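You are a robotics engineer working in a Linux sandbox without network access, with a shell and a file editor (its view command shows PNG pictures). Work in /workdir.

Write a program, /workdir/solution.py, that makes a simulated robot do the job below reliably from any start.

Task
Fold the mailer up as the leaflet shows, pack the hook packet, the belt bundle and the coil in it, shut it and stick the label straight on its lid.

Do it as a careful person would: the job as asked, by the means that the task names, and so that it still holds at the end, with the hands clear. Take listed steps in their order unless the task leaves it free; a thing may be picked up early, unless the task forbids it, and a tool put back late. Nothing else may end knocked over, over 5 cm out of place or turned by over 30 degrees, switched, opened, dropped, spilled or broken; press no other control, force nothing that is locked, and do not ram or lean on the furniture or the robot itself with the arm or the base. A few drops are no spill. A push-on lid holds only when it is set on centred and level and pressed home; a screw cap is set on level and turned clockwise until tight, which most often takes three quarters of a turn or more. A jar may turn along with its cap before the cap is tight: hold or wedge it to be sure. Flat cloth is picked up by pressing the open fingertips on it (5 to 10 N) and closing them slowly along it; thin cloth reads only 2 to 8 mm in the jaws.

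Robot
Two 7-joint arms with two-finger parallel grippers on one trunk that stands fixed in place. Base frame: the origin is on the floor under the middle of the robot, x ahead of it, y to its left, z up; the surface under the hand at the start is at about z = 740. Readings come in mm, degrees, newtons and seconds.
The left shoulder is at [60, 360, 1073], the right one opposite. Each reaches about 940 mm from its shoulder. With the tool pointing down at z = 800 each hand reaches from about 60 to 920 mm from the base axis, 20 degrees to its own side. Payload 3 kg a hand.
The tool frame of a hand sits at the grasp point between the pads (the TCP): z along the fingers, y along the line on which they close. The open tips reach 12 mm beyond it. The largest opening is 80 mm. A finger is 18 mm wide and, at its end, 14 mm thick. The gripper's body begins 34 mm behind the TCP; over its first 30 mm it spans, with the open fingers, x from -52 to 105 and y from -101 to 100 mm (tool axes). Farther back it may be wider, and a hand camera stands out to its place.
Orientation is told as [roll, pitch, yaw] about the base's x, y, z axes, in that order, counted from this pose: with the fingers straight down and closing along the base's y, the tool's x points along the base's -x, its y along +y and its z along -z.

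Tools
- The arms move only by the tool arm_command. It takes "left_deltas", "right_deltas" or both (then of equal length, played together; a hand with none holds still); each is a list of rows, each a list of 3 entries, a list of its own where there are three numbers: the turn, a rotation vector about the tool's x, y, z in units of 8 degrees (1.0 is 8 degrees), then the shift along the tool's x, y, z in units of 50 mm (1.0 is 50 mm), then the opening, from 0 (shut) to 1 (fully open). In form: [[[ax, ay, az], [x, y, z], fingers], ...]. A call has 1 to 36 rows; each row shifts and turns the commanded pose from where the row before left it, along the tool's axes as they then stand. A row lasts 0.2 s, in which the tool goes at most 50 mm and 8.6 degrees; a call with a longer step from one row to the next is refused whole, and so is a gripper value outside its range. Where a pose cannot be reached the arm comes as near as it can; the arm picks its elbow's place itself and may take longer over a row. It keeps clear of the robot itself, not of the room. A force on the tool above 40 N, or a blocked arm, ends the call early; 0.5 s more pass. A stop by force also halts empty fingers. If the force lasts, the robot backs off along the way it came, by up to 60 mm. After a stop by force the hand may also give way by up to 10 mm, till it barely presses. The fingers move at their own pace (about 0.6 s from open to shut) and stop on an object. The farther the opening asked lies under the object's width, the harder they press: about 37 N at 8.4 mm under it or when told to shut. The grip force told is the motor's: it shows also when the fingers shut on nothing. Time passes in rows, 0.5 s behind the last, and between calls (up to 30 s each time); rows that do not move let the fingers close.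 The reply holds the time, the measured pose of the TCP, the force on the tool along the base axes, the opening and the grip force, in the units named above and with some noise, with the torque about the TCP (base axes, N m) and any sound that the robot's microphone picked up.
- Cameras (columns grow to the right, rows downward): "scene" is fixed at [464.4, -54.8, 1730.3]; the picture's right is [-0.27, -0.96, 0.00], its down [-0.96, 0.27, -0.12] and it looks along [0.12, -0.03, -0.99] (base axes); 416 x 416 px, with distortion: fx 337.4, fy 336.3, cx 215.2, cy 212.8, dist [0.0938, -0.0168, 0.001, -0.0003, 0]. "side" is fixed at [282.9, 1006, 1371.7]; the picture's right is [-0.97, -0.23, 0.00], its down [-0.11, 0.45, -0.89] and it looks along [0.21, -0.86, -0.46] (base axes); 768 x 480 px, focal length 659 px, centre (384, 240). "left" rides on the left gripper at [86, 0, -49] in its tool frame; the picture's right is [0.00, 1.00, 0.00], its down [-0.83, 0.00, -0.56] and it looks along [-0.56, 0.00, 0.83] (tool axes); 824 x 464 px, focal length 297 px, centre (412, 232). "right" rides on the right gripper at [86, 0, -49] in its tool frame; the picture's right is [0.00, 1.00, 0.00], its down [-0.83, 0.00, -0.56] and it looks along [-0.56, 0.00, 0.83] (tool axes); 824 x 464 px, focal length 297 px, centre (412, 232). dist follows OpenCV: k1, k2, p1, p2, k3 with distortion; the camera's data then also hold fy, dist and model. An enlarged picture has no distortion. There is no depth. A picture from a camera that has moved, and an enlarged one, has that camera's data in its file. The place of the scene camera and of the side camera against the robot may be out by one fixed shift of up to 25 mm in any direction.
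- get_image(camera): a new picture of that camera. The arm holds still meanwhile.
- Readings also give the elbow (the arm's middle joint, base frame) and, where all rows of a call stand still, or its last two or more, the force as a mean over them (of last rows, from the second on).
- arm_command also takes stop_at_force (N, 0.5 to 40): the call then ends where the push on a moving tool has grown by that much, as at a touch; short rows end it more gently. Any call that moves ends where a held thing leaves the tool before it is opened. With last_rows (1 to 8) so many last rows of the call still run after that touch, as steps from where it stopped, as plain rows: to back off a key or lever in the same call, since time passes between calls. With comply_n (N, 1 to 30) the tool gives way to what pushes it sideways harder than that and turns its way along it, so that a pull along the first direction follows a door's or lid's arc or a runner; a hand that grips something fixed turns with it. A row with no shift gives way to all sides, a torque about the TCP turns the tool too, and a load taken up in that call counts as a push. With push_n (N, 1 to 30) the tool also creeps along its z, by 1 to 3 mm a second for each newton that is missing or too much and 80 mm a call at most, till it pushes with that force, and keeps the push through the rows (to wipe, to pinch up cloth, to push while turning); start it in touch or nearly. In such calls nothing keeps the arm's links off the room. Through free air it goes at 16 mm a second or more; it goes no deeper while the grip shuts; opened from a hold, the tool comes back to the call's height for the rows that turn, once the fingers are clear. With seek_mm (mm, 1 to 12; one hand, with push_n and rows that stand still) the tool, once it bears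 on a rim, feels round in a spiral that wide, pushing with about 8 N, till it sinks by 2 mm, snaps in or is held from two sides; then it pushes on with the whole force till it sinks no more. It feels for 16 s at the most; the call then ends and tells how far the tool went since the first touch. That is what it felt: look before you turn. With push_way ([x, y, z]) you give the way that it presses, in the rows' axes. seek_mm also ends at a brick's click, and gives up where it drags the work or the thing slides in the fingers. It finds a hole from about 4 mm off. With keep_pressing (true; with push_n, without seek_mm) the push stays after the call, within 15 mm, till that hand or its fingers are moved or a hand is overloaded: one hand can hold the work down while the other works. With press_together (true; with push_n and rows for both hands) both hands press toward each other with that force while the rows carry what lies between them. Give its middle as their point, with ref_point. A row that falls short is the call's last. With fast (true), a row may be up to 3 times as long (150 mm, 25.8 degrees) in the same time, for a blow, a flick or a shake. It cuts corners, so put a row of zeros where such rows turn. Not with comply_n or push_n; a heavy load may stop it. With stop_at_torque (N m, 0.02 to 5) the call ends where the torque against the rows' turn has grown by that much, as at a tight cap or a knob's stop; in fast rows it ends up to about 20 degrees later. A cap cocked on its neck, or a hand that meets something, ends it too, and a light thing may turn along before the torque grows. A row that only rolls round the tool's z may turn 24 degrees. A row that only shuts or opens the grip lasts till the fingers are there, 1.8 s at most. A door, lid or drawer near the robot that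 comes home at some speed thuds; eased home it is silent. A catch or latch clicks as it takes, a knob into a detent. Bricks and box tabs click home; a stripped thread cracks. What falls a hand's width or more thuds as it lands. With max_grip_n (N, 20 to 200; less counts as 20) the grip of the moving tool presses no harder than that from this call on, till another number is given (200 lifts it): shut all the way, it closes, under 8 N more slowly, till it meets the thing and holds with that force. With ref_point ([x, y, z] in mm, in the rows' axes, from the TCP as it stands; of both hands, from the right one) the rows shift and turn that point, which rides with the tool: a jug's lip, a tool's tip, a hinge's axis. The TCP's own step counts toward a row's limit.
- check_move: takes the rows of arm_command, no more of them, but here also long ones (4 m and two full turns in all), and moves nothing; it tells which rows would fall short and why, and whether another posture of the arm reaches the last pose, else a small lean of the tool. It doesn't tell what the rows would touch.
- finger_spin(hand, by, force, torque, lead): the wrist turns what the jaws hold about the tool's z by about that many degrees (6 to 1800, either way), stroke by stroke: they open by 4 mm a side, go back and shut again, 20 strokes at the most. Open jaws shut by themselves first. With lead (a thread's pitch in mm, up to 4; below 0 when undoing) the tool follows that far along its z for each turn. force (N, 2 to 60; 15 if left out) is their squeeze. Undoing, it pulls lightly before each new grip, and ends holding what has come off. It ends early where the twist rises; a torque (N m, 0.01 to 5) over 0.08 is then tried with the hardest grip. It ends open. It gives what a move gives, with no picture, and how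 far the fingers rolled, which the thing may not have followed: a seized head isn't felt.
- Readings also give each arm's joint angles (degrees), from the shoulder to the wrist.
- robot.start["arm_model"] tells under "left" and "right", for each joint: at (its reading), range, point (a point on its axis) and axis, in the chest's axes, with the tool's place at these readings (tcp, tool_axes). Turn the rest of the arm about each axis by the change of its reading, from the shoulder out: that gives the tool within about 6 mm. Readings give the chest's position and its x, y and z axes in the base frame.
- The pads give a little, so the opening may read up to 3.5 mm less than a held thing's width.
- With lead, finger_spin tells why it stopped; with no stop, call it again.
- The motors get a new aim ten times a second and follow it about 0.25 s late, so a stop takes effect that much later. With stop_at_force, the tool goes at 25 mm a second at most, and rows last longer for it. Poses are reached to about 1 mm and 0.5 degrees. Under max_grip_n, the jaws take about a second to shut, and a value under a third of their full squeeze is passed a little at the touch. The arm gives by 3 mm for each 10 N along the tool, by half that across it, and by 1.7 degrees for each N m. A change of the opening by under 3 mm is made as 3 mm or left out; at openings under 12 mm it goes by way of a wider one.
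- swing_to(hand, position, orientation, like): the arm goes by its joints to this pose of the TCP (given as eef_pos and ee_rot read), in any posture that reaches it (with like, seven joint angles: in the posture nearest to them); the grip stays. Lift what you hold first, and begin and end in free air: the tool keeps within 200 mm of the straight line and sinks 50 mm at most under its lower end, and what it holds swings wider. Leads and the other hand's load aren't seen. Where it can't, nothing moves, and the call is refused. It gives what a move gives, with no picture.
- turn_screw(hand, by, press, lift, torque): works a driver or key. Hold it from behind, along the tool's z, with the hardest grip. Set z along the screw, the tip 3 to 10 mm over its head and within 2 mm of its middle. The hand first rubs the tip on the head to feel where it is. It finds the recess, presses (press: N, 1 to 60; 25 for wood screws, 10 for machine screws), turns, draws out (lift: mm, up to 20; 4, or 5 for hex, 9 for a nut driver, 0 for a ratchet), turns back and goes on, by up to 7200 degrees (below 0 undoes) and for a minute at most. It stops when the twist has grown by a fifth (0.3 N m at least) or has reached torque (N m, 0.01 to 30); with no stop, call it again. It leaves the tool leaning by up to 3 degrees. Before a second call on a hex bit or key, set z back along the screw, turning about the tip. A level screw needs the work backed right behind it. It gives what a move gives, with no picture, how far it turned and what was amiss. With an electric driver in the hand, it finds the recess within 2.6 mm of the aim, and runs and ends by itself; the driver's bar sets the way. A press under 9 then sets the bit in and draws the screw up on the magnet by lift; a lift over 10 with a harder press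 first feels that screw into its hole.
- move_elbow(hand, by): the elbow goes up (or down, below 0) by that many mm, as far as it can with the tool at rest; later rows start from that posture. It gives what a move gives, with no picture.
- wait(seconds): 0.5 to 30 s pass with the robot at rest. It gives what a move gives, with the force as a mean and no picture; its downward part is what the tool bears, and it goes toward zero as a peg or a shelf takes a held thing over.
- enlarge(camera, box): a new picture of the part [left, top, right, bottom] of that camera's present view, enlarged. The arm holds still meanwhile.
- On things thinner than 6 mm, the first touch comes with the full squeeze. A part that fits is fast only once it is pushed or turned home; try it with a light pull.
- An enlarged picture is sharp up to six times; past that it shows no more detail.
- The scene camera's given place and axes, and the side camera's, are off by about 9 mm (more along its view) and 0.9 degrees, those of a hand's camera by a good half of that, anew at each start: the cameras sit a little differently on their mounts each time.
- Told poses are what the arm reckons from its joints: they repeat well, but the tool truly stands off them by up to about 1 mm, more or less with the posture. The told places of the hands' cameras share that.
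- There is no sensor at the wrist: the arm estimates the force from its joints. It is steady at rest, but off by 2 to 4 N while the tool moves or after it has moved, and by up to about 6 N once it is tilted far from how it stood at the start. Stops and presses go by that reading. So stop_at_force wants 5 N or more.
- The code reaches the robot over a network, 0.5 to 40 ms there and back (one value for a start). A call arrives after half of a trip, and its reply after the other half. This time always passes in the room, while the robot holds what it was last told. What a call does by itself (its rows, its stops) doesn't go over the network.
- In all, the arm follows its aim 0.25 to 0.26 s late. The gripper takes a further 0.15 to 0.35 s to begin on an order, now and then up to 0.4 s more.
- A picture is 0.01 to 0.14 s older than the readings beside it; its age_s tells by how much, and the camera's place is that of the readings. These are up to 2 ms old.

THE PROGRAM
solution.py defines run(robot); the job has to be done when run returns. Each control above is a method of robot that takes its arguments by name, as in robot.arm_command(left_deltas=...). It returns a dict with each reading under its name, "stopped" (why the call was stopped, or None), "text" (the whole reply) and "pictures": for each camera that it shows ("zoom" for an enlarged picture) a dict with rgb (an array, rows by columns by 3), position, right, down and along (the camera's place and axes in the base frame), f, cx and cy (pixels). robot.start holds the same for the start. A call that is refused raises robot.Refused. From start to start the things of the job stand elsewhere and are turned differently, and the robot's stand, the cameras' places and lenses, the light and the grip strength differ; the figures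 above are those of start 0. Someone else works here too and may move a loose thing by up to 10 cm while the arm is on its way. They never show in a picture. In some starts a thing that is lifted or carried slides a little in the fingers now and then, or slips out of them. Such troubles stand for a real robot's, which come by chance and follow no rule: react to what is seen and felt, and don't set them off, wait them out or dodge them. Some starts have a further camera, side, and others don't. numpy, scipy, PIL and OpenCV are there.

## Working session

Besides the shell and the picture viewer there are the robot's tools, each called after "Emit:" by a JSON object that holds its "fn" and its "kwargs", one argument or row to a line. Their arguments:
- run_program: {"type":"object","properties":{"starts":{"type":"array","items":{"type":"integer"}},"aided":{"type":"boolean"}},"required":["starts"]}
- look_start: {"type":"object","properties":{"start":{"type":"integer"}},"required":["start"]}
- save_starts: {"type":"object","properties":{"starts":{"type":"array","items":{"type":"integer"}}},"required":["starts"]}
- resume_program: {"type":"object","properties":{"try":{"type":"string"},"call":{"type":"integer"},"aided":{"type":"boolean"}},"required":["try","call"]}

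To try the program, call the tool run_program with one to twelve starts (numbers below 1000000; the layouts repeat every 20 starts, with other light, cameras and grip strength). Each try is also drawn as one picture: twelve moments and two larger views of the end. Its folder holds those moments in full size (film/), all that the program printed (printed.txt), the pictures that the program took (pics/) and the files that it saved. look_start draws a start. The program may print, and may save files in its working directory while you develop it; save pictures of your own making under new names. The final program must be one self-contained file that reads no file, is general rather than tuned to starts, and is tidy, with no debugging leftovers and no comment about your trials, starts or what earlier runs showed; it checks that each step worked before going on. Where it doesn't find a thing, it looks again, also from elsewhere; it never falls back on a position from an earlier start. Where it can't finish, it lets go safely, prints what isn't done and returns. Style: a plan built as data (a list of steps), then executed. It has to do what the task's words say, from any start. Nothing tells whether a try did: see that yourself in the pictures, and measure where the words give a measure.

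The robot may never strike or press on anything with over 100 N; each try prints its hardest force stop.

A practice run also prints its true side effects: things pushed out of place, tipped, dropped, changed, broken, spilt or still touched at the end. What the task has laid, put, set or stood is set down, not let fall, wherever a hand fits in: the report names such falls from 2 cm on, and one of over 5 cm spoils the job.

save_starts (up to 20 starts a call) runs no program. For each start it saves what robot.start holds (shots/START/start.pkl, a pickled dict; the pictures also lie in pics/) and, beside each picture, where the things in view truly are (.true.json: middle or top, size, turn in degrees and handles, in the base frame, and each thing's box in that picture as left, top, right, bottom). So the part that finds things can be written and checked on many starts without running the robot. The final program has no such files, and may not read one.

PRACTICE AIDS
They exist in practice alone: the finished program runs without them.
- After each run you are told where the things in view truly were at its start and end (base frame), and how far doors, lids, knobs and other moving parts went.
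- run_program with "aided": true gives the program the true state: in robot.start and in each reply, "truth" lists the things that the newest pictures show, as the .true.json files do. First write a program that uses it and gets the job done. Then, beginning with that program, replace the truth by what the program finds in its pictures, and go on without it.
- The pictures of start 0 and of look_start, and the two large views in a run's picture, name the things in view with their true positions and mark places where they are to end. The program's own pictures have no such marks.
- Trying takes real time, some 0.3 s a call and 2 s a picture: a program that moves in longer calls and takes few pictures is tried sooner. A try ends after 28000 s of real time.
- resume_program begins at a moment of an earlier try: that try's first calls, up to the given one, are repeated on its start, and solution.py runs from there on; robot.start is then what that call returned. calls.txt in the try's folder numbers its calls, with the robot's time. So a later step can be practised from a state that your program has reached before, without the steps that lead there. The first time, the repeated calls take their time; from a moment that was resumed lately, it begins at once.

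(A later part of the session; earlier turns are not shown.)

```bash
cd /workdir && cat src/e_steps.py
```

```text
# ---------------------------------------------------------------- front and back walls

FRONT_PINCH = Pinch("front", (40, -103), 90, 0)
WING_PINCH = Pinch(("wing", LEFT), (-129, 188), -25, -115)
FLAP_PINCH = Pinch("flap", (52, 270), -90, 0)
FRONT_HOLDS = {side: Pinch("front", (70 * side, -102), 90 + 15 * side, 90 - 75 * side) for side in HANDS}


def closing(start, end=0):
    """Openings for shutting the hand in steps, so that one finger can be kept in place meanwhile."""
    return [*np.arange(start - 10, end + 15, -10.0), end]


def lift_front(job):
    """Gets the flat front wall into the right hand.

    A finger reaches down past the overhanging edge and lifts it while the left hand backs the blank's far end;
    the hand then leans until the edge rests on that finger, and shuts."""
    arms, frame, place = job.arms, job.mailer.frame, job.flat_place

    def stop(frame, slack, z, rows=1):
        return frame.way((-106 - max(slack, 0), 222 + slack, z), tool(-90, 12, -90), 0, at=(9, 0, TIP), rows=rows)

    def lip(frame, slack, z, lean, depth, gap=OPEN, rows=1):
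        spot = (FRONT_PINCH.spot[0], -122 - slack, z)
        return finger_way(frame, NEAR, spot, tool(0, lean, -90), gap, depth, rows)

    arms.travel({LEFT: [stop(frame, 8, z) for z in (130, 6)], RIGHT: [lip(frame, 6, z, 10, 6) for z in (130, 12)]})
    arms.work({RIGHT: [lip(frame, 5, 0, 10, 6), lip(frame, 0, 0, 10, 6)]})
    for low in (0.6, 0.0, -0.6):
        arms.work({LEFT: [stop(frame, 6, low, 5), stop(frame, 0, low, 4), stop(frame, -7.5, low, 10), Way()]})
        if (arms.give(LEFT) - arms.give(RIGHT)) @ frame.axes[:, 1] > 2.8:
            break
    arms.work({RIGHT: [lip(frame, -1, 50, 20, 6, rows=7)]})
    job.mailer.frame = place
    arms.work({LEFT: [stop(place, -7.5, low, 14)], RIGHT: [lip(place, -1, 50, 48, 6)]})
    arms.work({RIGHT: [lip(place, -1, 50, 48, 20, rows=6)]})
    arms.work({RIGHT: [lip(place, -1, 49, 48, 20, gap, 3) for gap in closing(OPEN)] + [Way(rows=4)]})
    arms.travel({LEFT: [stop(place, 15, 5), stop(place, 15, 150), place.way((-260, 120, 220), tool(-130))]})
    arms.check_grip(RIGHT)


def fold_front(job):
    """Folds the front wall well over, so that it springs back to nearly upright."""
    arms, place = job.arms, job.flat_place
    if job.mailer.angle("front") > 28:
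        arms.take(RIGHT, FRONT_PINCH.way(job.mailer.frame, job.mailer.folds, 60))
    elif at_edge(job):
        lift_front(job)
    else:
        return slide_blank(job)
    job.mailer.frame = place
    job.expect({"front": 77})
    arms.work({RIGHT: [FRONT_PINCH.way(place, {"front": angle}, rows=3) for angle in (60, 75, 90, 105, 118, 128)]})
    arms.wait(9)
    arms.work({RIGHT: [FRONT_PINCH.way(place, {"front": angle}, rows=2) for angle in (110, 95, 80)]})
    arms.leave(RIGHT, 40)


def wing_way(frame, back, lid, wing=0, gap=0, rows=3):
    return WING_PINCH.way(frame, {"back": back, "lid": lid, ("wing", LEFT): wing}, gap, rows)


def presser(frame, z, rows=1):
    """The open right hand on the flat right side of the blank."""
    return frame.way((215, 0, z), tool(0), 66, rows=rows)


def lift_wing(job):
    """The right hand tilts the blank by its front wall, so that the left hand can take the flat lid by a wing."""
    arms, frame, front = job.arms, job.flat_place, {"front": job.mailer.angle("front")}
    arms.take(RIGHT, FRONT_PINCH.way(job.mailer.frame, front, 50))
    job.mailer.frame = frame
    rolled, pitched = frame.turned(about_y(12), (175, 0, 0)), frame.turned(about_x(18), (0, -54, 0))
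    arms.work({RIGHT: [FRONT_PINCH.way(frame, front), FRONT_PINCH.way(rolled, front, rows=6)]})
    arms.take(LEFT, wing_way(rolled.moved(0, 0, -8), 0, 0, 20, OPEN, 1))
    arms.work({LEFT: [wing_way(pitched, 0, 0, 25, rows=8)], RIGHT: [FRONT_PINCH.way(pitched, front)]})
    arms.leave(RIGHT, 40, 60)
    arms.travel({RIGHT: [presser(frame, 110), presser(frame, 50)]})
    arms.work({LEFT: [wing_way(frame.moved(0, 4, 0), 30, 0, 25, rows=8)], RIGHT: [presser(frame, 6)]})


def fold_back(job):
    """Swings the lid over by its wing until the back wall takes a set, and bends the lid back meanwhile."""
    arms, start = job.arms, job.mailer.angle("back")
    if start < 30:
        lift_wing(job)
    else:
        arms.travel({RIGHT: [presser(job.mailer.frame, z) for z in (150, 10)]})
    frame = job.mailer.frame
    arms.work({RIGHT: [presser(frame, -3, 7)]})
    arms.bear_down(RIGHT, 10.5)
    if start >= 30:
        arms.take(LEFT, WING_PINCH.way(frame, job.mailer.folds, 70))
    job.expect({"back": 86, "lid": -28, ("back ear", LEFT): -20, ("back ear", RIGHT): -20})
    inward = 1.0
    for stroke in ([(45, 0, 12), (60, -3), (75, -3), (90, -12)], [(110, -30)], [(122, -42)], [(131, -51)],
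                   [(139, -58)], [(146, -60)], [(152, -62)], [(157, -64)], [(162, -66)]):
        ways = [wing_way(frame.moved(0, *(-inward * ray(folds[0]))), *folds) for folds in stroke if folds[0] > start]
        arms.work({LEFT: ways or [Way()]})
        back = stroke[-1][0]
        strain = (arms.give(LEFT) @ frame.axes)[1:] @ ray(back) - 1
        if back <= 90:
            inward -= strain
        elif back < 140:
            frame = frame.moved(0, np.clip(strain / ray(back)[0], -6, 6), 0)
        elif arms.read(LEFT, "contact_force")[2] > 20:
            arms.wait(3)
            if arms.read(LEFT, "contact_force")[2] > 25:
                break
    arms.wait(10)
    arms.work({LEFT: [wing_way(frame, *folds) for folds in ((140, -56), (120, -42), (100, -32), (88, -26))]})
    arms.leave(LEFT, 30, 60)
    arms.travel({RIGHT: [presser(frame, 140)]})


# ---------------------------------------------------------------- ears and side walls

EAR_IN = 58.0        # an ear that is folded in farther than this no longer shows against the bench


def hold_front(job, side):
    """Pinches the front wall upright, brings it to the work place and presses it down; gives the hand's pose."""
    arms, hold, upright = job.arms, FRONT_HOLDS[side], {"front": 90}
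    leaning_out = 55 * ray(job.mailer.angle("front"))[0]
    arms.take(side, hold.way(job.mailer.frame.moved(0, -leaning_out, 0), upright, 50))
    arms.work({side: [hold.way(job.place, upright, rows=4)]})
    job.mailer.frame = job.place
    job.doubts.update(dict.fromkeys(["lid"] if job.locked else ["front", "back", "lid"], 6.0))
    return arms.bear_down(side)


def hook(frame, side, u, v, z, gap=70, rows=1):
    """The hand reaching in from one side, leaning far out; its far finger is at v."""
    return finger_way(frame, FAR, (side * u, v, z), tool(90 + 90 * side, 50, 90 - 90 * side), gap, rows=rows)


def nudge_back(job, side):
    """Draws a back wall that leans outward upright again by the lid's wing."""
    arms, frame = job.arms, job.place
    if job.mailer.angle("back") < 89:
        behind = panel_point("lid", (0, 170, 0), job.mailer.folds)[1] + 30
        above = hook(frame, side, 200, 20, 170)
        arms.travel({side: [above, hook(frame, side, 200, behind, 110), hook(frame, side, 139, behind, 103)]})
        arms.work({side: [hook(frame, side, 139, 90, 103, rows=3), hook(frame, side, 139, 59, 103, rows=4)]})
        arms.travel({side: [hook(frame, side, 139, 110, 103, rows=8), hook(frame, side, 200, 110, 120), above]})
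        job.expect({"back": 86}, 6.0)


def hook_back_ear(job, side):
    """Brings a back ear out from under the lid's wing."""
    arms, frame = job.arms, job.place
    arms.travel({side: [hook(frame, side, u, 98, z) for u, z in ((200, 110), (185, 40), (133, 20))]})
    arms.work({side: [hook(frame, side, u, v, 20, gap, 3) for u, v, gap in ((133, 56, 70), (127, 38, 50), (116, 24, 30))]
               + [Way(rows=5)]})
    arms.travel({side: [hook(frame, side, *place, 30) for place in ((135, 45, 20), (185, 45, 60), (200, 30, 120))]})


def push_ear(job, side, end, wall):
    """Sweeps an ear far over with the shut fingers, so that it springs back to square."""
    arms, frame = job.arms, job.place
    ear = ("back ear" if end == FAR else "front ear", side)

    def way(angle, out=0, up=0, rows=1):
        lean = np.interp(angle, [-25, 0, 45, 110], [38, 33, 20, 5]) if end == FAR else 0
        height = np.interp(angle, [30, 110], [40, 35]) if end == FAR else 36
        radius = np.interp(angle, [0, 60, 90, 120], [37, 33, 35, 31])
        axes = about_y(side * np.interp(angle, [60, 120], [0, 4])) @ tool(-90, lean, -90)
        touch = panel_point(ear, (side * (100 + radius), end * (54 + height), -CARD / 2),
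                            {"front": wall, "back": wall, ear: angle})
        corner = (end * np.interp(angle, [75, 105], [9, -9]), -side * np.sign(axes[0, 1]) * 14, TIP)
        return frame.way(touch + [side * out, 0, up], axes, 0, at=corner, rows=rows)

    first, last = (15, 154) if end == FAR else (-16, 158)
    job.expect({ear: 90})
    arms.travel({side: [way(first, 30, 70), way(first, 25)]})
    arms.work({side: [way(angle, rows=2) for angle in (first, 30, 60, 80, 100, 120, 140, last)]})
    arms.wait(6)
    arms.travel({side: [way(130), way(105), way(105, 45), way(105, 70, 80)]})


def fold_ears(job, side):
    hold_front(job, -side)
    if job.mailer.angle(("back ear", side)) < 30:
        hook_back_ear(job, side)
    job.arms.travel({side: [job.place.way((side * 190, -40, 130), tool(-90), 0)]})
    for end, ear, wall in ((NEAR, "front ear", 90), (FAR, "back ear", 83)):
        if job.mailer.angle((ear, side)) < EAR_IN:
            push_ear(job, side, end, wall)
    job.arms.leave(-side)


def leading(frame, side, u, z, lean=0, gap=70, rows=3):
    """The hand across a side of the mailer; the place is that of the outer corner of its inner finger."""
    axes = about_y(side * lean) @ tool(-90)
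    return frame.way((side * u, -3, z), axes, gap, at=(0, -side * np.sign(axes[0, 1]) * (gap / 2 + 14), TIP), rows=rows)


def roll_side(job, side, held):
    """The holding hand tilts the mailer; one finger goes under the flat side, lifts it and pushes it over the ears."""
    arms, frame = job.arms, job.place
    arms.travel({side: [leading(frame, side, 270, 130, 20, rows=1)]})
    arms.work({-side: [frame.carrying(held, frame.turned(about_y(-12 * side), (-155 * side, 0, 0)), 10)]})
    arms.travel({side: [leading(frame, side, 262, 60, 20, rows=1)]})
    arms.work({side: [leading(frame, side, 231, 60, 20)]})
    arms.work({side: [leading(frame, side, 211, 63, 20)], -side: [replace(held, rows=10)]})
    arms.bear_down(-side)
    arms.work({side: [leading(frame, side, *place) for place in (
        (188, 88, 18), (158, 106, 13), (125, 116, 8), (98, 118, 4), (72, 110), (54, 90), (48, 70), (48, 55))]})


def gather_side(job, side):
    """For a side that has sprung open: one finger pushes its outer wall upright, the other tips its inner wall in."""
    def way(u, z, lean, gap, rows=3):
        axes = about_y(side * lean) @ tool(-90)
        return job.place.way((side * u, -3, z), axes, gap, at=(0, side * np.sign(axes[0, 1]) * gap / 2, TIP), rows=rows)

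    job.arms.travel({side: [way(200, 120, 50, 70, 1), way(170, 38, 50, 70, 1)]})
    job.arms.work({side: [way(*place) for place in (
        (150, 38, 50, 70), (128, 46, 50, 70), (107, 52, 50, 70), (107, 52, 25, 62), (109, 50, 0, 55))]})


def lock_side(job, side):
    """Squeezes a rolled side until its tabs stand over their slots, then presses it down with the palm; did they click?"""
    arms, wanted = job.arms, job.arms.clicks + 2

    def astride(z, gap, rows=4):
        return {side: [job.place.way((side * 99.7, -3, z), tool(-90), gap, rows=rows), Way()]}

    for z in (32, 34, 31, 34, 31, 34, 31):
        arms.work(astride(z, 7), (JOLT, SNAP))
        if arms.width(side) < 11.5:
            break
    for z in (25, 21, 18.5, 16, 13.5, 11):
        clicked = arms.clicks >= wanted
        if arms.send(astride(z, 7), (SNAP,)) or clicked or arms.read(side, "contact_force")[2] > 29:
            break
    arms.send({side: [Way(gap=20, rows=4)]})
    arms.work(astride(32, 24), (JOLT, SNAP))
    return arms.clicks >= wanted


def fold_side(job, side):
    """Rolls a side over the ears and locks it."""
    arms, frame = job.arms, job.place
    held = hold_front(job, -side)
    job.locked.discard(side)
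    if not job.locked:
        nudge_back(job, side)
    walls = [(panel, side) for panel in ("outer", "top", "inner")]
    flat = job.mailer.angle(walls[0]) < 25
    job.expect(dict(zip(walls, (52, 38, 64))), 25.0)
    if flat:
        roll_side(job, side, held)
    else:
        gather_side(job, side)
    arms.work({side: [leading(frame, side, u, z, gap=gap, rows=5)
                      for u, z, gap in ((48, 42, 55), (56, 33, 42), (70, 29, 24))]}, (JOLT, SNAP))
    arms.work({-side: [replace(held, rows=3)]})
    if lock_side(job, side) or lock_side(job, side):
        job.locked.add(side)
        job.settle(["front", "back", ("front ear", side), ("back ear", side), *walls])
        job.expect({walls[0]: 90}, 20.0)
    arms.travel({side: [frame.way((side * 99.7, -3, z), tool(-90), OPEN, rows=4) for z in (40, 130)]})
    arms.leave(-side)


# ---------------------------------------------------------------- the lid

def hold_side(job):
    """The left hand takes the left wall, squares the mailer at the work place and presses it down."""
    def way(frame, gap, rows=1):
        return frame.way((-99.7, -27, 54), tool(-90, 32, -90), gap, rows=rows)

    job.arms.take(LEFT, way(job.mailer.frame, 40))
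    job.arms.work({LEFT: [way(job.place, 0, 2)]})
    job.mailer.frame = job.place
    job.doubts["lid"] = 10.0
    job.arms.bear_down(LEFT, 6.5)


def fold_wing(job, side):
    """Pushes a wing forward from behind, then squeezes it against the lid so that it springs back to square."""
    arms, job.spot = job.arms, choose_lid_spot(job)
    if side == LEFT:
        hold_front(job, RIGHT)
    else:
        hold_side(job)
    lid = Mailer(job.place, {"back": 90, "lid": min(job.mailer.angle("lid"), -22)}).slab("lid")

    def way(u, ahead, gap, slant=70, v=184, rows=4):
        """The leading finger's outer face stands `ahead` of the lid; the fingers slant inward from along the lid."""
        axes = edgewise(-90 - side * slant, -90 + side * (90 - slant))
        return lid.way((side * u, v, CARD / 2 + ahead - 14 - gap / 2), axes, gap, rows=rows)

    above = job.place.way((side * 190, 60, 250), tool(90 - 90 * side), 0)
    job.expect({("wing", side): 93, "lid": -16})
    arms.travel({side: [above, way(155, -22, 0, 30, 250, 1), way(140, -22, 0, 35, rows=1)]})
    arms.work({side: [way(*place) for place in ((138, 20, 0, 35), (128, 48, 0, 40), (110, 60, 0, 50), (100, 58, 50, 60),
                                                (80, 54, 46), (66, 50, 40), (62, 34, 17))]})
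    arms.wait(6)
    arms.work({side: [way(62, 55, 50)]})
    arms.travel({side: [way(105, 70, 70, 60, rows=1), way(135, 70, 70, 35, 240, 1), replace(above, gap=70)]})
    arms.leave(-side)


def fold_flap(job):
    arms, frame = job.arms, job.place

    def way(lid, flap, gap=0, rows=3):
        return FLAP_PINCH.way(frame, {"back": 90, "lid": lid, "flap": flap}, gap, rows)

    hold_side(job)
    arms.travel({RIGHT: [frame.way((120, 100, 290), tool(0), 70)]})
    arms.take(RIGHT, FLAP_PINCH.way(frame, job.mailer.folds, 70))
    job.expect({"flap": 43, "lid": -15})
    arms.work({RIGHT: [way(-42, 35), way(-45, 70), way(-45, 100)]})
    arms.wait(3)
    arms.work({RIGHT: [way(-38, 58)]})
    arms.leave(RIGHT, 30, 50)
    arms.leave(LEFT)


def heel(frame, lid, gap, lean, rows=3):
    """The right hand's far finger on the outside of the lid."""
    spot = panel_point("lid", (52, 193, -CARD / 2), {"back": 90, "lid": lid})
    return finger_way(frame, FAR, spot, tool(0, lean, -90), gap, rows=rows)


def tuck_flap(job):
    """Takes lid and flap in the open fork of the fingers and leads the flap in behind the front wall."""
    arms, frame = job.arms, job.place

    def fork(lid, flap, gap, lean, off=0, rows=3):
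        spot = panel_point("flap", (52, 263, -CARD / 2 - off), {"back": 90, "lid": lid, "flap": flap})
        return finger_way(frame, NEAR, spot, tool(0, lean, -90), gap, rows=rows)

    ahead = np.clip(job.mailer.angle("lid") + 10, 0, 40)
    hold_side(job)
    arms.travel({RIGHT: [frame.way((52, 110, 285), tool(0, -15, -90), 55), fork(ahead - 38, 55, 55, ahead - 32, 30, 1)]})
    arms.work({RIGHT: [fork(ahead + lid, flap, gap, ahead - 32, rows=4) for lid, flap, gap in (
        (-33, 57, 55), (-22, 70, 55), (-12, 88, 55), (-5, 105, 55), (-2, 120, 55), (-2, 120, 38), (-2, 130, 32))]})
    arms.leave(LEFT, 40, 60)
    arms.travel({LEFT: [frame.way((-260, -100, 220), tool(-110))]})
    job.expect({"lid": 45, "flap": 68}, 25.0)
    arms.work({RIGHT: [fork(lid, 130, 32, lid - 30) for lid in (15, 30, 42, 49, 54, 60, 66) if lid > ahead]})
    arms.work({RIGHT: [heel(frame, 66, 48, 24, 4), heel(frame, 69, 78, 8, 4)]})


def shut_lid(job):
    """Presses the lid home once its flap is in."""
    arms, frame = job.arms, job.mailer.frame
    if job.mailer.angle("lid") < 62:
        tuck_flap(job)
        frame = job.place
    else:
        arms.travel({RIGHT: [heel(frame, 69, 78, 0).back(70), heel(frame, 69, 78, 0)]})
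    job.settle(["flap"])
    job.expect({"lid": 90})
    arms.work({RIGHT: [heel(frame, lid, 78, 0) for lid in (78, 86, 92, 95)]})
    arms.wait(10)
    arms.travel({RIGHT: [Way(arms.aim[RIGHT][0] + 90 * UP)]})


# ---------------------------------------------------------------- the label

LABEL_PLACE = (20.0, 1.5, BOX_HEIGHT)   # right of the middle of the lid, as on the leaflet
BEND = -15.0         # counted from the label's middle: the line about which its free end bends up
BELOW = 12.0         # the fingertips pinch the free end this far from that line


def label_way(frame, roll, finger, v, z, lean, gap, up=0.0, rows=3):
    """The right hand on the label's middle line, rolled about the line on which its fingers close."""
    way = finger_way(frame, finger, (0, v, z), tool(0, lean, -90), gap, up, rows)
    return replace(way, axes=way.axes @ about_y(roll))


def peel_label(job):
    """Bends the label's free end up with one finger, pinches it and peels it off; gives the hand's roll."""
    arms, eyes, lean = job.arms, job.eyes, 28
    label = eyes.label(job.views({RIGHT: lookout(job.label, (0, 0, 0), 0, 30, 200)}), job.edge)
    if not label:
        raise Failed("there is no label on the feeder")
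    pinch = (BEND, 0) + (BELOW + TIP) * ray(90 + lean)
    ready = pinch + 16 * ray(180 + lean)
    roll = min((0, 15, 25, 35, 45), key=lambda roll: cramp(RIGHT, label_way(label, roll, NEAR, -58, 30, lean, 64, TIP)))

    def way(v, z, gap=64, rows=3):
        return label_way(label, roll, NEAR, v, z, lean, gap, TIP, rows)

    arms.work({RIGHT: [way(-45, 60, rows=1), way(-58, 30, rows=1), Way(rows=2)]})
    arms.work({RIGHT: [way(-58, -9, rows=5), way(-44, -9), way(-44, 0), way(-42, 8), way(*ready)]})
    arms.work({RIGHT: [way(*ready, gap) for gap in (56, 48, 40, 32)] + [Way(rows=4)]})
    arms.work({RIGHT: [Way(gap=gap, rows=2) for gap in (24, 16, 8, 0)] + [Way(rows=4)]})
    arms.work({RIGHT: [way(-14, 43, 0, 4), way(2, 68, 0, 4), way(30, 120, 0, 6)]})
    left_behind = eyes.label([eyes.view(RIGHT)], job.edge)
    if left_behind and norm(left_behind.origin - label.origin) < 25:
        raise Failed("the label is still on the feeder")
    return roll


def hanging(lid, roll, tilt, lean, above=0, gap=0, rows=3):
    """The hand that holds the label at a tilt, with its far end over the place where it belongs."""
    v, z = (45, above) + (44.5 - BEND) * ray(180 - tilt)
    return label_way(lid, roll, NEAR, v, z, lean, gap, -BELOW, rows)


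def lay_label(job, lid, roll):
    """Sets the label's far end on the lid, swings it down, and holds it there to free the glued finger."""
    arms, way = job.arms, partial(hanging, lid, roll)

    def holding(z, gap, rows):
        return label_way(lid, roll, FAR, BEND + 25, z, -6, gap, rows=rows)

    arms.work({RIGHT: [way(51, 45, 8), Way(rows=2)] + [way(*tilts) for tilts in (
        (51, 45), (40, 45), (30, 42), (20, 30), (10, 12), (2, 0), (-4, -6))] + [Way(rows=3)]})
    lower = arms.bear_down(RIGHT, 3.5).point[2] - way(-4, -6).point[2]
    arms.send({RIGHT: [way(-4, -6, lower, gap, 2) for gap in (0, 8, 16, 24)] + [Way(rows=2)]})
    arms.work({RIGHT: [holding(-4, 24, 6)]})
    arms.work({RIGHT: [holding(-4, gap, 2) for gap in range(28, 68, 4)]})
    arms.travel({RIGHT: [holding(45, 64, 1)]})


def dab_label(job, lid):
    """Presses the label on from end to end."""
    for v in np.linspace(37, -37, 6):
        above, down = (lid.way((0, v, z), tool(-90), 20, rows=rows) for z, rows in ((7, 2), (-6, 6)))
        job.arms.work({RIGHT: [above, down, above]})
    job.arms.travel({RIGHT: [lid.way((0, 0, 100), tool(-90), OPEN)]})


def stick_label(job):
    arms, frame = job.arms, job.mailer.frame
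    arms.visit({LEFT: lookout(frame, (0, 0, 45), 180, 58, 560)})
    roll = peel_label(job)
    arms.travel({RIGHT: [label_way(frame.moved(240, 0, 0), roll, NEAR, 50, 200, 0, 0)]})
    lid = job.hover(RIGHT, lambda frame: hanging(frame.moved(*LABEL_PLACE), roll, 51, 45, 40, rows=1)).moved(*LABEL_PLACE)
    lay_label(job, lid, roll)
    dab_label(job, lid)


def look_at_label(job):
    job.look()
    lid = job.mailer.frame.moved(*LABEL_PLACE)
    found = job.eyes.label_on(job.views({RIGHT: lookout(lid, (0, 0, 0), 0, 15, 240)}), lid)
    job.labelled = found is not None and abs(found[2]) < 5
```

```bash
cd /workdir && cat src/d_job.py src/f_plan.py
```

```text
# ---------------------------------------------------------------- the bench and what is on it

ROBOT_FRONT = 185.0  # the blank must not come nearer to the robot
OVERHANG = 11.0      # of the blank over the bench's edge, where its front wall is lifted
MIDDLE = 40.0        # from the middle of the base toward the lid: the point that the blank is turned about
SURVEY = [(520, 130, 90, 22), (420, 190, 0, 25), (620, 190, 180, 25), (400, 400, 0, 25), (650, 380, 180, 25)]

# Rectangles ((u from, to), (v from, to)) in the mailer's frame.
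BLANK_ZONES = [((-250, 250), (-54, 54)), ((-150, 150), (-122, 210)), ((-88, 88), (210, 291))]
HAND_ZONES = [((0, 305), (-120, 170)), ((0, 430), (-35, 35))]   # where the right hand is as low as the feeder
BOX_ZONES = [((-110, 160), (-60, 130))]                         # the folded box with its open lid
WORK_ZONE = ((-300, 300), (-500, 300))                          # where no loose thing may lie


def distance_to(zone, frame, points):
    """How far points on the bench lie from a rectangle of a frame; below zero inside it."""
    low, high = np.transpose(zone)
    local = (points[..., :2] - frame.origin[:2]) @ frame.axes[:2, :2]
    beyond = np.maximum(low - local, local - high)
    return norm(np.maximum(beyond, 0)) + np.minimum(beyond.max(axis=-1), 0)


class Job:
    """What is known of the bench and of the things on it."""

    def __init__(self, robot):
        self.arms = Arms(robot)
        self.eyes = Eyes(self.arms)
        self.mailer = self.label = self.feeder = None
        self.items, self.packed, self.doubts = {}, set(), {}
        self.edge = self.back = self.bare = self.spot = None
        self.locked, self.labelled = set(), False

    @property
    def place(self):
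        """Where the mailer is worked on."""
        return level(*self.spot, -90)

    @property
    def flat_place(self):
        """The same as long as the lid lies flat and needs room."""
        return level(min(self.spot[0], self.back - 300), self.spot[1], -90)

    @property
    def edge_place(self):
        return level(self.edge - OVERHANG + 122, self.spot[1], -90)

    def expect(self, folds, doubt=12.0):
        """Notes what creases should now be like; the next look measures them."""
        self.mailer.folds.update(folds)
        self.doubts.update(dict.fromkeys(folds, doubt))

    def settle(self, creases):
        """Notes that these creases are held square by the box itself."""
        self.mailer.folds.update(dict.fromkeys(creases, 90.0))
        self.doubts = {crease: doubt for crease, doubt in self.doubts.items() if crease not in creases}

    def views(self, ways):
        self.arms.visit(ways)
        return [self.eyes.view(side) for side in ways]

    def look(self):
        """Draws both hands back to the mailer's sides and finds it anew."""
        middle, views = level(*self.mailer.frame.point((0, MIDDLE, 0))[:2], -90), []
        for swing in (0, 35, -35):
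            views += self.views({side: lookout(middle, (0, 0, 45), 90 - side * (90 + swing), 48, 430)
                                 for side in HANDS})
            if self.find_mailer(views):
                return
        raise Failed("the mailer is not to be found")

    def find_mailer(self, views):
        mailer, share = self.eyes.mailer(views, self.mailer, self.doubts)
        if share < 0.6:
            flat = self.mailer.angle("back") < 20 and self.eyes.blank(views)
            guess = Mailer(flat.frame, self.mailer.folds) if flat else self.mailer
            mailer, share = self.eyes.mailer(views, guess, self.doubts, 6.0 if flat else 50.0)
        if share >= 0.6:
            self.mailer, self.doubts = mailer, {}
        return share >= 0.6

    def hover(self, side, way):
        """Sends a hand to way(mailer's frame), and anew while the other hand sees that the mailer has been moved."""
        for _ in range(5):
            before = self.mailer
            self.arms.travel({side: [way(before.frame)]})
            self.find_mailer([self.eyes.view(-side)])
            if norm(self.mailer.frame.origin - before.frame.origin) < 6:
                self.mailer = before
                return before.frame
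        raise Failed("the mailer does not stay where it is seen")

    def crowding(self, frame, zones, margin=30.0):
        """Grows as these zones of a frame come within the margin of the feeder."""
        return max(0.0, margin - min(distance_to(zone, frame, self.feeder).min() for zone in zones)) ** 2

    def blank_crowding(self, frame):
        """Grows as the flat blank comes near the feeder, the leaflet or the robot."""
        x = frame.point([(u, v, 0) for us, vs in BLANK_ZONES for u in us for v in vs])[:, 0]
        return self.crowding(frame, BLANK_ZONES) + max(0.0, x.max() + 10 - self.back, ROBOT_FRONT - x.min()) ** 2

    def let_go(self):
        """Sets down what the hands carry, opens them and lifts them clear, wherever they are."""
        arms = self.arms
        for side in sorted(HANDS, key=lambda side: arms.width(side) < 5):
            arms.aim[side] = arms.pose(side)
            if arms.tip(side)[2] < BENCH + 220:
                if arms.gap[side] == 0 and arms.width(side) > 30:
                    arms.send({side: [Way(np.array([*arms.aim[side][0][:2], BENCH + TIP + 5]))]}, stop_at_force=7)
                arms.send({side: [Way(gap=min(OPEN, arms.width(side) + 30), rows=4)]})
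                clear = Way(*arms.aim[side]).back(50)
                arms.send({side: [clear, Way(np.array([*clear.point[:2], BENCH + 260]))]})


def survey(job):
    """Finds the blank, the things to pack, the label and the bounds of the free bench."""
    eyes, views = job.eyes, []
    for count, (x, y, camera, tilt) in enumerate(SURVEY, 1):
        views += job.views({side: lookout(level(x, -side * y, 0), (0, 0, 0), -side * camera, tilt, 420)
                            for side in HANDS})
        blank = count >= 3 and eyes.blank(views)
        job.mailer = blank and eyes.calibrate(views, blank)
        if job.mailer:
            job.edge, job.back, job.bare = eyes.front_edge(views), eyes.back_limit(views, job.mailer), eyes.bare(views)
            job.label = eyes.label(views, job.edge)
            job.items = {item: eyes.item(views, item) for item in ITEMS}
            if job.label and all(job.items.values()):
                job.feeder = job.label.point(np.insert(along_outline(FEEDER, 20)[0], 2, 0, axis=1))
                job.spot = choose_spot(job)
                return
    raise Failed("not everything was found")


def choose_spot(job):
    """A work place near the middle at which blank and hands keep clear of the feeder and the left arm has room."""
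    def cost(spot):
        job.spot = spot
        return (job.crowding(job.place, HAND_ZONES, 15) + job.crowding(job.edge_place, BLANK_ZONES)
                + job.crowding(job.flat_place, BLANK_ZONES) + 0.2 * abs(spot[0] - 480) + 0.1 * abs(spot[1])
                + max(0, 500 - norm(spot - SHOULDERS[LEFT][:2])) + 3 * max(0, spot[0] + 210 - job.back))

    nearest = max(460, job.edge + 115)
    return min(((x, y) for x in nearest + np.arange(0, 80, 10) for y in range(-20, 220, 10)), key=cost)


def choose_lid_spot(job):
    """The same for the folded box, which needs less room, while the hands have to reach farther for its lid."""
    nearest = max(450, job.edge + 85)
    return min(((x, y) for x in nearest + np.arange(0, 40, 10) for y in range(-10, 220, 10)),
               key=lambda spot: job.crowding(level(*spot, -90), BOX_ZONES) + 0.1 * norm(np.subtract(spot, (465, -10))))


# ---------------------------------------------------------------- sliding the flat blank

SKIM = 1.0                         # height of fingertips that push the flat card
CORNER = np.array([159.0, 69.5])   # of a shut hand that stands between an ear and a side wall


@dataclass(frozen=True)
class Cage:
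    """Shut fingers in two opposite inner corners of the blank; the right hand's corner has these signs of u and v."""
    u: int
    v: int

    def way(self, side, frame, slack, z, rows=1):
        corner = side * (CORNER + slack) * (self.u, self.v)
        return frame.way((*corner, z), tool(90 - 90 * side * self.u), 0, rows=rows)

    def cost(self, job, frames):
        """Low if the hands stay side by side and clear of the feeder while the blank goes through these frames."""
        zones = [np.sort(np.array(zone) * [[side * self.u], [side * self.v]])
                 for side in HANDS for zone in (((109, 190), (-32, 171)), ((190, 264), (54, 85)))]
        apart = np.array([-2 * frame.axes[1, :2] @ (CORNER * (self.u, self.v)) for frame in frames])
        cramped = sum(cramp(side, self.way(side, frame, 0, 10)) ** 2 for side in HANDS for frame in frames)
        return (sum(3 * job.crowding(frame, zones, 25) for frame in frames) + cramped
                + 100 * (np.maximum(110 - apart, 0) ** 2).sum() + 0.02 * (350 - apart.min()))


CAGES = [Cage(u, v) for u in (1, -1) for v in (1, -1)]


def pose_of(frame):
    """The x and y of the blank's middle, and its yaw within half a turn of facing the robot."""
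    return (*frame.point((0, MIDDLE, 0))[:2], wrap(frame.yaw + 90) - 90)


def between(job, poses, step):
    """Frames of the blank along straight legs between poses, a step apart at most."""
    legs = [np.linspace(start, end, int(norm((end - start) * (1, 1, 5.6)) / step) + 2)[1:]
            for start, end in zip(np.array(poses), np.array(poses[1:]))]
    return [level(*pose).moved(0, -MIDDLE, 0) for pose in np.vstack([poses[:1], *legs])]


def plan_slide(job):
    """The legs, as (cage, start, end), that take the blank to a free place, turn it there and bring it to the edge."""
    start, goal = pose_of(job.mailer.frame), pose_of(job.edge_place)

    def plan(centre):
        poses = [start, (*centre, start[2]), (*centre, np.clip(start[2], -178, -2)), (*centre, -90), goal]
        legs = [leg for leg in zip(poses, poses[1:]) if norm(np.subtract(*leg)) > 4] or [(start, goal)]
        frames = [between(job, leg, 60) for leg in legs]
        costs = [{cage: cage.cost(job, stretch) for cage in CAGES} for stretch in frames]
        total, cages = min(((sum(map(dict.get, costs, cages)) + 100 * len(list(groupby(cages))), cages)
                            for cages in product(CAGES, repeat=len(legs))), key=lambda option: option[0])
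        total += sum(map(job.blank_crowding, sum(frames, []))) + 0.3 * norm(np.diff(poses, axis=0)[:, :2]).sum()
        return total, [(cage, *leg) for cage, leg in zip(cages, legs)]

    centres = [(x, y) for x in np.arange(max(goal[0], 440), 640, 40) for y in range(-120, 240, 40)]
    return min(map(plan, [start[:2], goal[:2]] + centres), key=lambda option: option[0])[1]


def at_edge(job):
    frame, goal = job.mailer.frame, job.edge_place
    u, v, _ = goal.local(frame.point((FRONT_PINCH.spot[0], -122, 0)))
    return abs(u - FRONT_PINCH.spot[0]) < 15 and abs(v + 122) < 4 and abs(wrap(frame.yaw - goal.yaw)) < 4


def slide_blank(job):
    """Makes the next stroke of the blank's way to the bench's edge."""
    arms, eyes = job.arms, job.eyes
    cage, legs = next(groupby(plan_slide(job), key=lambda leg: leg[0]))
    start = job.mailer.frame
    frames = between(job, [pose_of(start)] + [end for *_, end in legs], 11.5)
    arms.travel({side: [cage.way(side, start, 9, z) for z in (110, 9)] for side in HANDS})
    seen, share = eyes.mailer([eyes.view(side) for side in HANDS], job.mailer, {})
    if share < 0.35 or norm(seen.frame.origin - start.origin) > 6:
        raise Failed("the blank is not between the fingers")
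    arms.work({side: [cage.way(side, start, 7, SKIM, rows=6), Way()] for side in HANDS})
    if max(arms.tip(side)[2] for side in HANDS) > BENCH + CARD - 0.7:
        raise Failed("a finger stands on the blank")
    job.mailer.frame = frames[-1]
    arms.work({side: [cage.way(side, start, 0, SKIM, rows=3)] + [cage.way(side, frame, 0, SKIM) for frame in frames]
               + [Way(rows=2)] for side in HANDS})
    arms.travel({side: [cage.way(side, frames[-1], 5, z) for z in (4, 110)] for side in HANDS})


# ---------------------------------------------------------------- the things to pack

CARRY = 26.0         # things are carried this low, to be safe if they slip


def in_the_way(job):
    """A test for points on the bench: would a thing there be hit by the blank or by the hands that fold it?"""
    frames = [frame for _, *leg in plan_slide(job) for frame in between(job, leg, 50)]

    def test(points, margin=0.0):
        swept = np.min([distance_to(zone, frame, points) for frame in frames for zone in BLANK_ZONES], axis=0)
        return (swept < 50 + margin) | (distance_to(WORK_ZONE, job.place, points) < margin)
    return test


def way_is_clear(job):
    return not in_the_way(job)(np.array([frame.origin for frame in job.items.values()])).any()


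def clear_the_way(job):
    """Moves the things that are in the way to the nearest bare places on the left."""
    arms, blocked = job.arms, in_the_way(job)
    cells = GRID[::4, ::4]
    roomy = cv2.distanceTransform(np.uint8(job.bare), cv2.DIST_L2, 5)[::4, ::4] * CELL > 45
    places = cells[roomy & (cells[..., 0] < min(700, job.back - 80)) & (cells[..., 1] > job.spot[1])]
    places = places[~blocked(places, 12.0) & (norm(places - SHOULDERS[LEFT][:2]) > 320)]
    for item in sorted(ITEMS, key=lambda item: -job.items[item].origin[1]):
        if blocked(job.items[item].origin):
            frame = pick(job, item)
            room = np.min([norm(places - job.items[other].origin[:2]) for other in ITEMS if other != item], axis=0)
            goal = min(zip(norm(places - frame.origin[:2]) + 10 * np.maximum(105 - room, 0), map(tuple, places)))[1]
            job.items[item] = goal = level(*goal, frame.yaw)
            held = Way(*arms.aim[LEFT])
            arms.travel({LEFT: [frame.carrying(held, goal)]})
            check_item(job, item)
            arms.work({LEFT: [frame.carrying(held, goal.moved(0, 0, 0.5 - CARRY), rows=8)]})
            arms.leave(LEFT, item.width + 18, 60)


def over_item(job, item, z, gap=None, rows=1):
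    """The upright left hand over an item, turned so that the fingers have room and the hand keeps off the mailer."""
    frame, others = job.items[item], np.array([job.items[other].origin for other in ITEMS if other != item])
    standing = BLANK.rim_points(job.mailer.slabs())
    standing = standing[standing[:, 2] > BENCH + 35]

    def cost(camera):
        hand = level(*frame.origin[:2], camera)
        fingers = distance_to(((-9, 9), (-item.width / 2 - 25, item.width / 2 + 25)), hand, others).min() - 35
        body = min(distance_to(zone, hand, standing).min(initial=100)
                   for zone in (((-50, 31), (-101, 101)), ((0, 105), (-16, 16))))
        return max(0, 10 - fingers) + max(0, 20 - body) + 0.02 * abs(camera - 135)

    cameras = range(0, 250, 15) if item.round else [frame.yaw + turns * 180 for turns in (-1, 0, 1, 2)]
    camera = min((camera for camera in cameras if -10 <= camera <= 260), key=cost)
    return level(*frame.origin[:2], 0).way((0, 0, z), tool(camera), gap, rows=rows)


def search_item(job, item):
    """Looks for an item around the place where it last was."""
    around, views = level(*job.items[item].origin[:2], 0), []
    for camera in (90, 180, 10):
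        views += job.views({LEFT: lookout(around, (0, 0, 0), camera, 22, 380)})
        frame = job.eyes.item(views, item)
        if frame:
            return frame
    raise Failed(f"the {item.name} is not to be found")


def pick(job, item):
    """Lifts an item a little with the left hand; gives the frame in which it lay."""
    arms, over = job.arms, partial(over_item, job, item)
    for _ in range(5):
        arms.travel({LEFT: [over(120, OPEN), over(55)]})
        before, seen = job.items[item], job.eyes.item([job.eyes.view(LEFT)], item)
        job.items[item] = seen or search_item(job, item)
        if seen and norm(seen.origin - before.origin) < 8:
            arms.travel({LEFT: [over(30, item.width + 22)]})
            arms.work({LEFT: [over(item.grip, rows=7), Way(gap=0, rows=5), over(item.grip + CARRY, rows=3)]})
            check_item(job, item)
            return seen
    raise Failed(f"the {item.name} does not stay where it is seen")


def check_item(job, item):
    if abs(job.arms.width(LEFT) - item.width) > 6:
        raise Failed(f"the {item.name} is not in the fingers")


def pack(job, item):
    """Sets an item down in the mailer; a round one is then nudged toward its side wall."""
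    arms, frame, side = job.arms, job.mailer.frame, np.sign(item.place)
    axes, z = about_y(-15 * side) @ tool(-90), 17 if side else 28

    def way(u, height, gap=None, rows=1):
        return frame.way((u, 2, height), axes, gap, rows=rows)

    pick(job, item)
    job.items[item] = level(*frame.point((-240, -5, 0))[:2], frame.yaw + 90)
    arms.travel({LEFT: [frame.way((-240, -5, item.grip + CARRY), tool(-90))]})
    check_item(job, item)
    arms.travel({LEFT: [frame.way((-200, -5, 105), tool(-90))]})
    frame = job.hover(LEFT, lambda frame: frame.way((0.6 * item.place, 2, 105), axes))
    check_item(job, item)
    arms.travel({LEFT: [way(0.8 * item.place, 70)]})
    arms.work({LEFT: [way(item.place, z, rows=8), Way(gap=item.width + 6, rows=4)]})
    if side:
        arms.work({LEFT: [way(item.place + 3 * side, z + 1, item.width - 8, 4),
                          way(item.place - 2 * side, z + 4, item.width + 4, 3)]})
    arms.travel({LEFT: [way(0.8 * item.place, 70), way(0.6 * item.place, 110)]})


def look_inside(job):
    """Sees from above what lies in the mailer."""
    frame = job.mailer.frame
    job.arms.travel({LEFT: [frame.way((0, 5, 150), tool(-90), OPEN)]})
    job.packed = job.eyes.contents(job.eyes.view(LEFT), frame)
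    job.items.update(dict.fromkeys(job.packed, frame))
    job.look()


# ---------------------------------------------------------------- the plan

@dataclass
class Step:
    """Something to do, the check that it is done, the arms' postures for it, and how often to try."""
    name: str
    act: Callable
    done: Callable
    postures: dict
    tries: int = 3
    look: Callable = Job.look


def folded_to(least, *creases):
    return lambda job: all(job.mailer.angle(crease) >= least for crease in creases)


def wall_stands(job, side):
    return side in job.locked and job.mailer.angle(("outer", side)) > 78


BOTH_UP = {LEFT: ELBOW_UP, RIGHT: ELBOW_UP}
PLAN = [
    Step("find everything", survey, lambda job: job.spot is not None, {}, tries=2),
    Step("move the loose things aside", clear_the_way, way_is_clear, {LEFT: ELBOW_OUT}, tries=5),
    Step("slide the blank to the bench's edge", slide_blank, at_edge, BOTH_UP, tries=6),
    Step("fold the front wall up", fold_front, folded_to(65, "front"), BOTH_UP, tries=6),
    Step("fold the back wall up", fold_back, folded_to(80, "back"), {LEFT: ELBOW_UP, RIGHT: ELBOW_OUT}),
    *[Step(f"fold the {HANDS[side]} ears in", partial(fold_ears, side=side),
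           folded_to(EAR_IN, ("front ear", side), ("back ear", side)), {side: ELBOW_IN, -side: ELBOW_OUT})
      for side in (LEFT, RIGHT)],
    *[Step(f"roll and lock the {HANDS[side]} wall", partial(fold_side, side=side),
           partial(wall_stands, side=side), {side: ELBOW_UP, -side: ELBOW_OUT}, tries=4)
      for side in (RIGHT, LEFT)],
    *[Step(f"pack the {item.name}", partial(pack, item=item),
           lambda job, item=item: item in job.packed, {LEFT: ELBOW_OUT}, tries=4, look=look_inside)
      for item in ITEMS],
    Step("fold the left wing in", partial(fold_wing, side=LEFT), folded_to(84, ("wing", LEFT)),
         {LEFT: ELBOW_UP, RIGHT: ELBOW_OUT}),
    Step("fold the right wing in", partial(fold_wing, side=RIGHT), folded_to(84, ("wing", RIGHT)),
         {LEFT: ELBOW_IN, RIGHT: ELBOW_UP}),
    Step("fold the tuck flap", fold_flap, folded_to(32, "flap"), {LEFT: ELBOW_IN, RIGHT: ELBOW_OUT}),
    Step("shut the lid", shut_lid, folded_to(82, "lid"), {LEFT: ELBOW_IN, RIGHT: ELBOW_OUT}),
    Step("stick the label on", stick_label, lambda job: job.labelled, {RIGHT: ELBOW_OUT}, look=look_at_label),
]


def carry_out(job, step):
    """Acts and looks until the step's check holds; raises Failed if it never does."""
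    postures = step.postures
    for _ in range(step.tries):
        if step.done(job):
            return
        try:
            for side, posture in postures.items():
                job.arms.swing(side, posture)
            step.act(job)
        except (Failed, job.arms.robot.Refused) as reason:
            print(f"Trouble at '{step.name}': {reason}")
            job.let_go()
            if BLOCKED in str(reason):
                postures = BOTH_UP if postures is step.postures else step.postures
        if job.mailer:
            step.look(job)
    if not step.done(job):
        raise Failed("the check does not hold")


def run(robot):
    job = Job(robot)
    for index, step in enumerate(PLAN):
        try:
            carry_out(job, step)
        except (Failed, robot.Refused) as reason:
            job.let_go()
            print(f"Gave up ({reason}). Not done: {'; '.join(rest.name for rest in PLAN[index:])}.")
            return
    print("The mailer is folded, packed, shut and labelled.")
```

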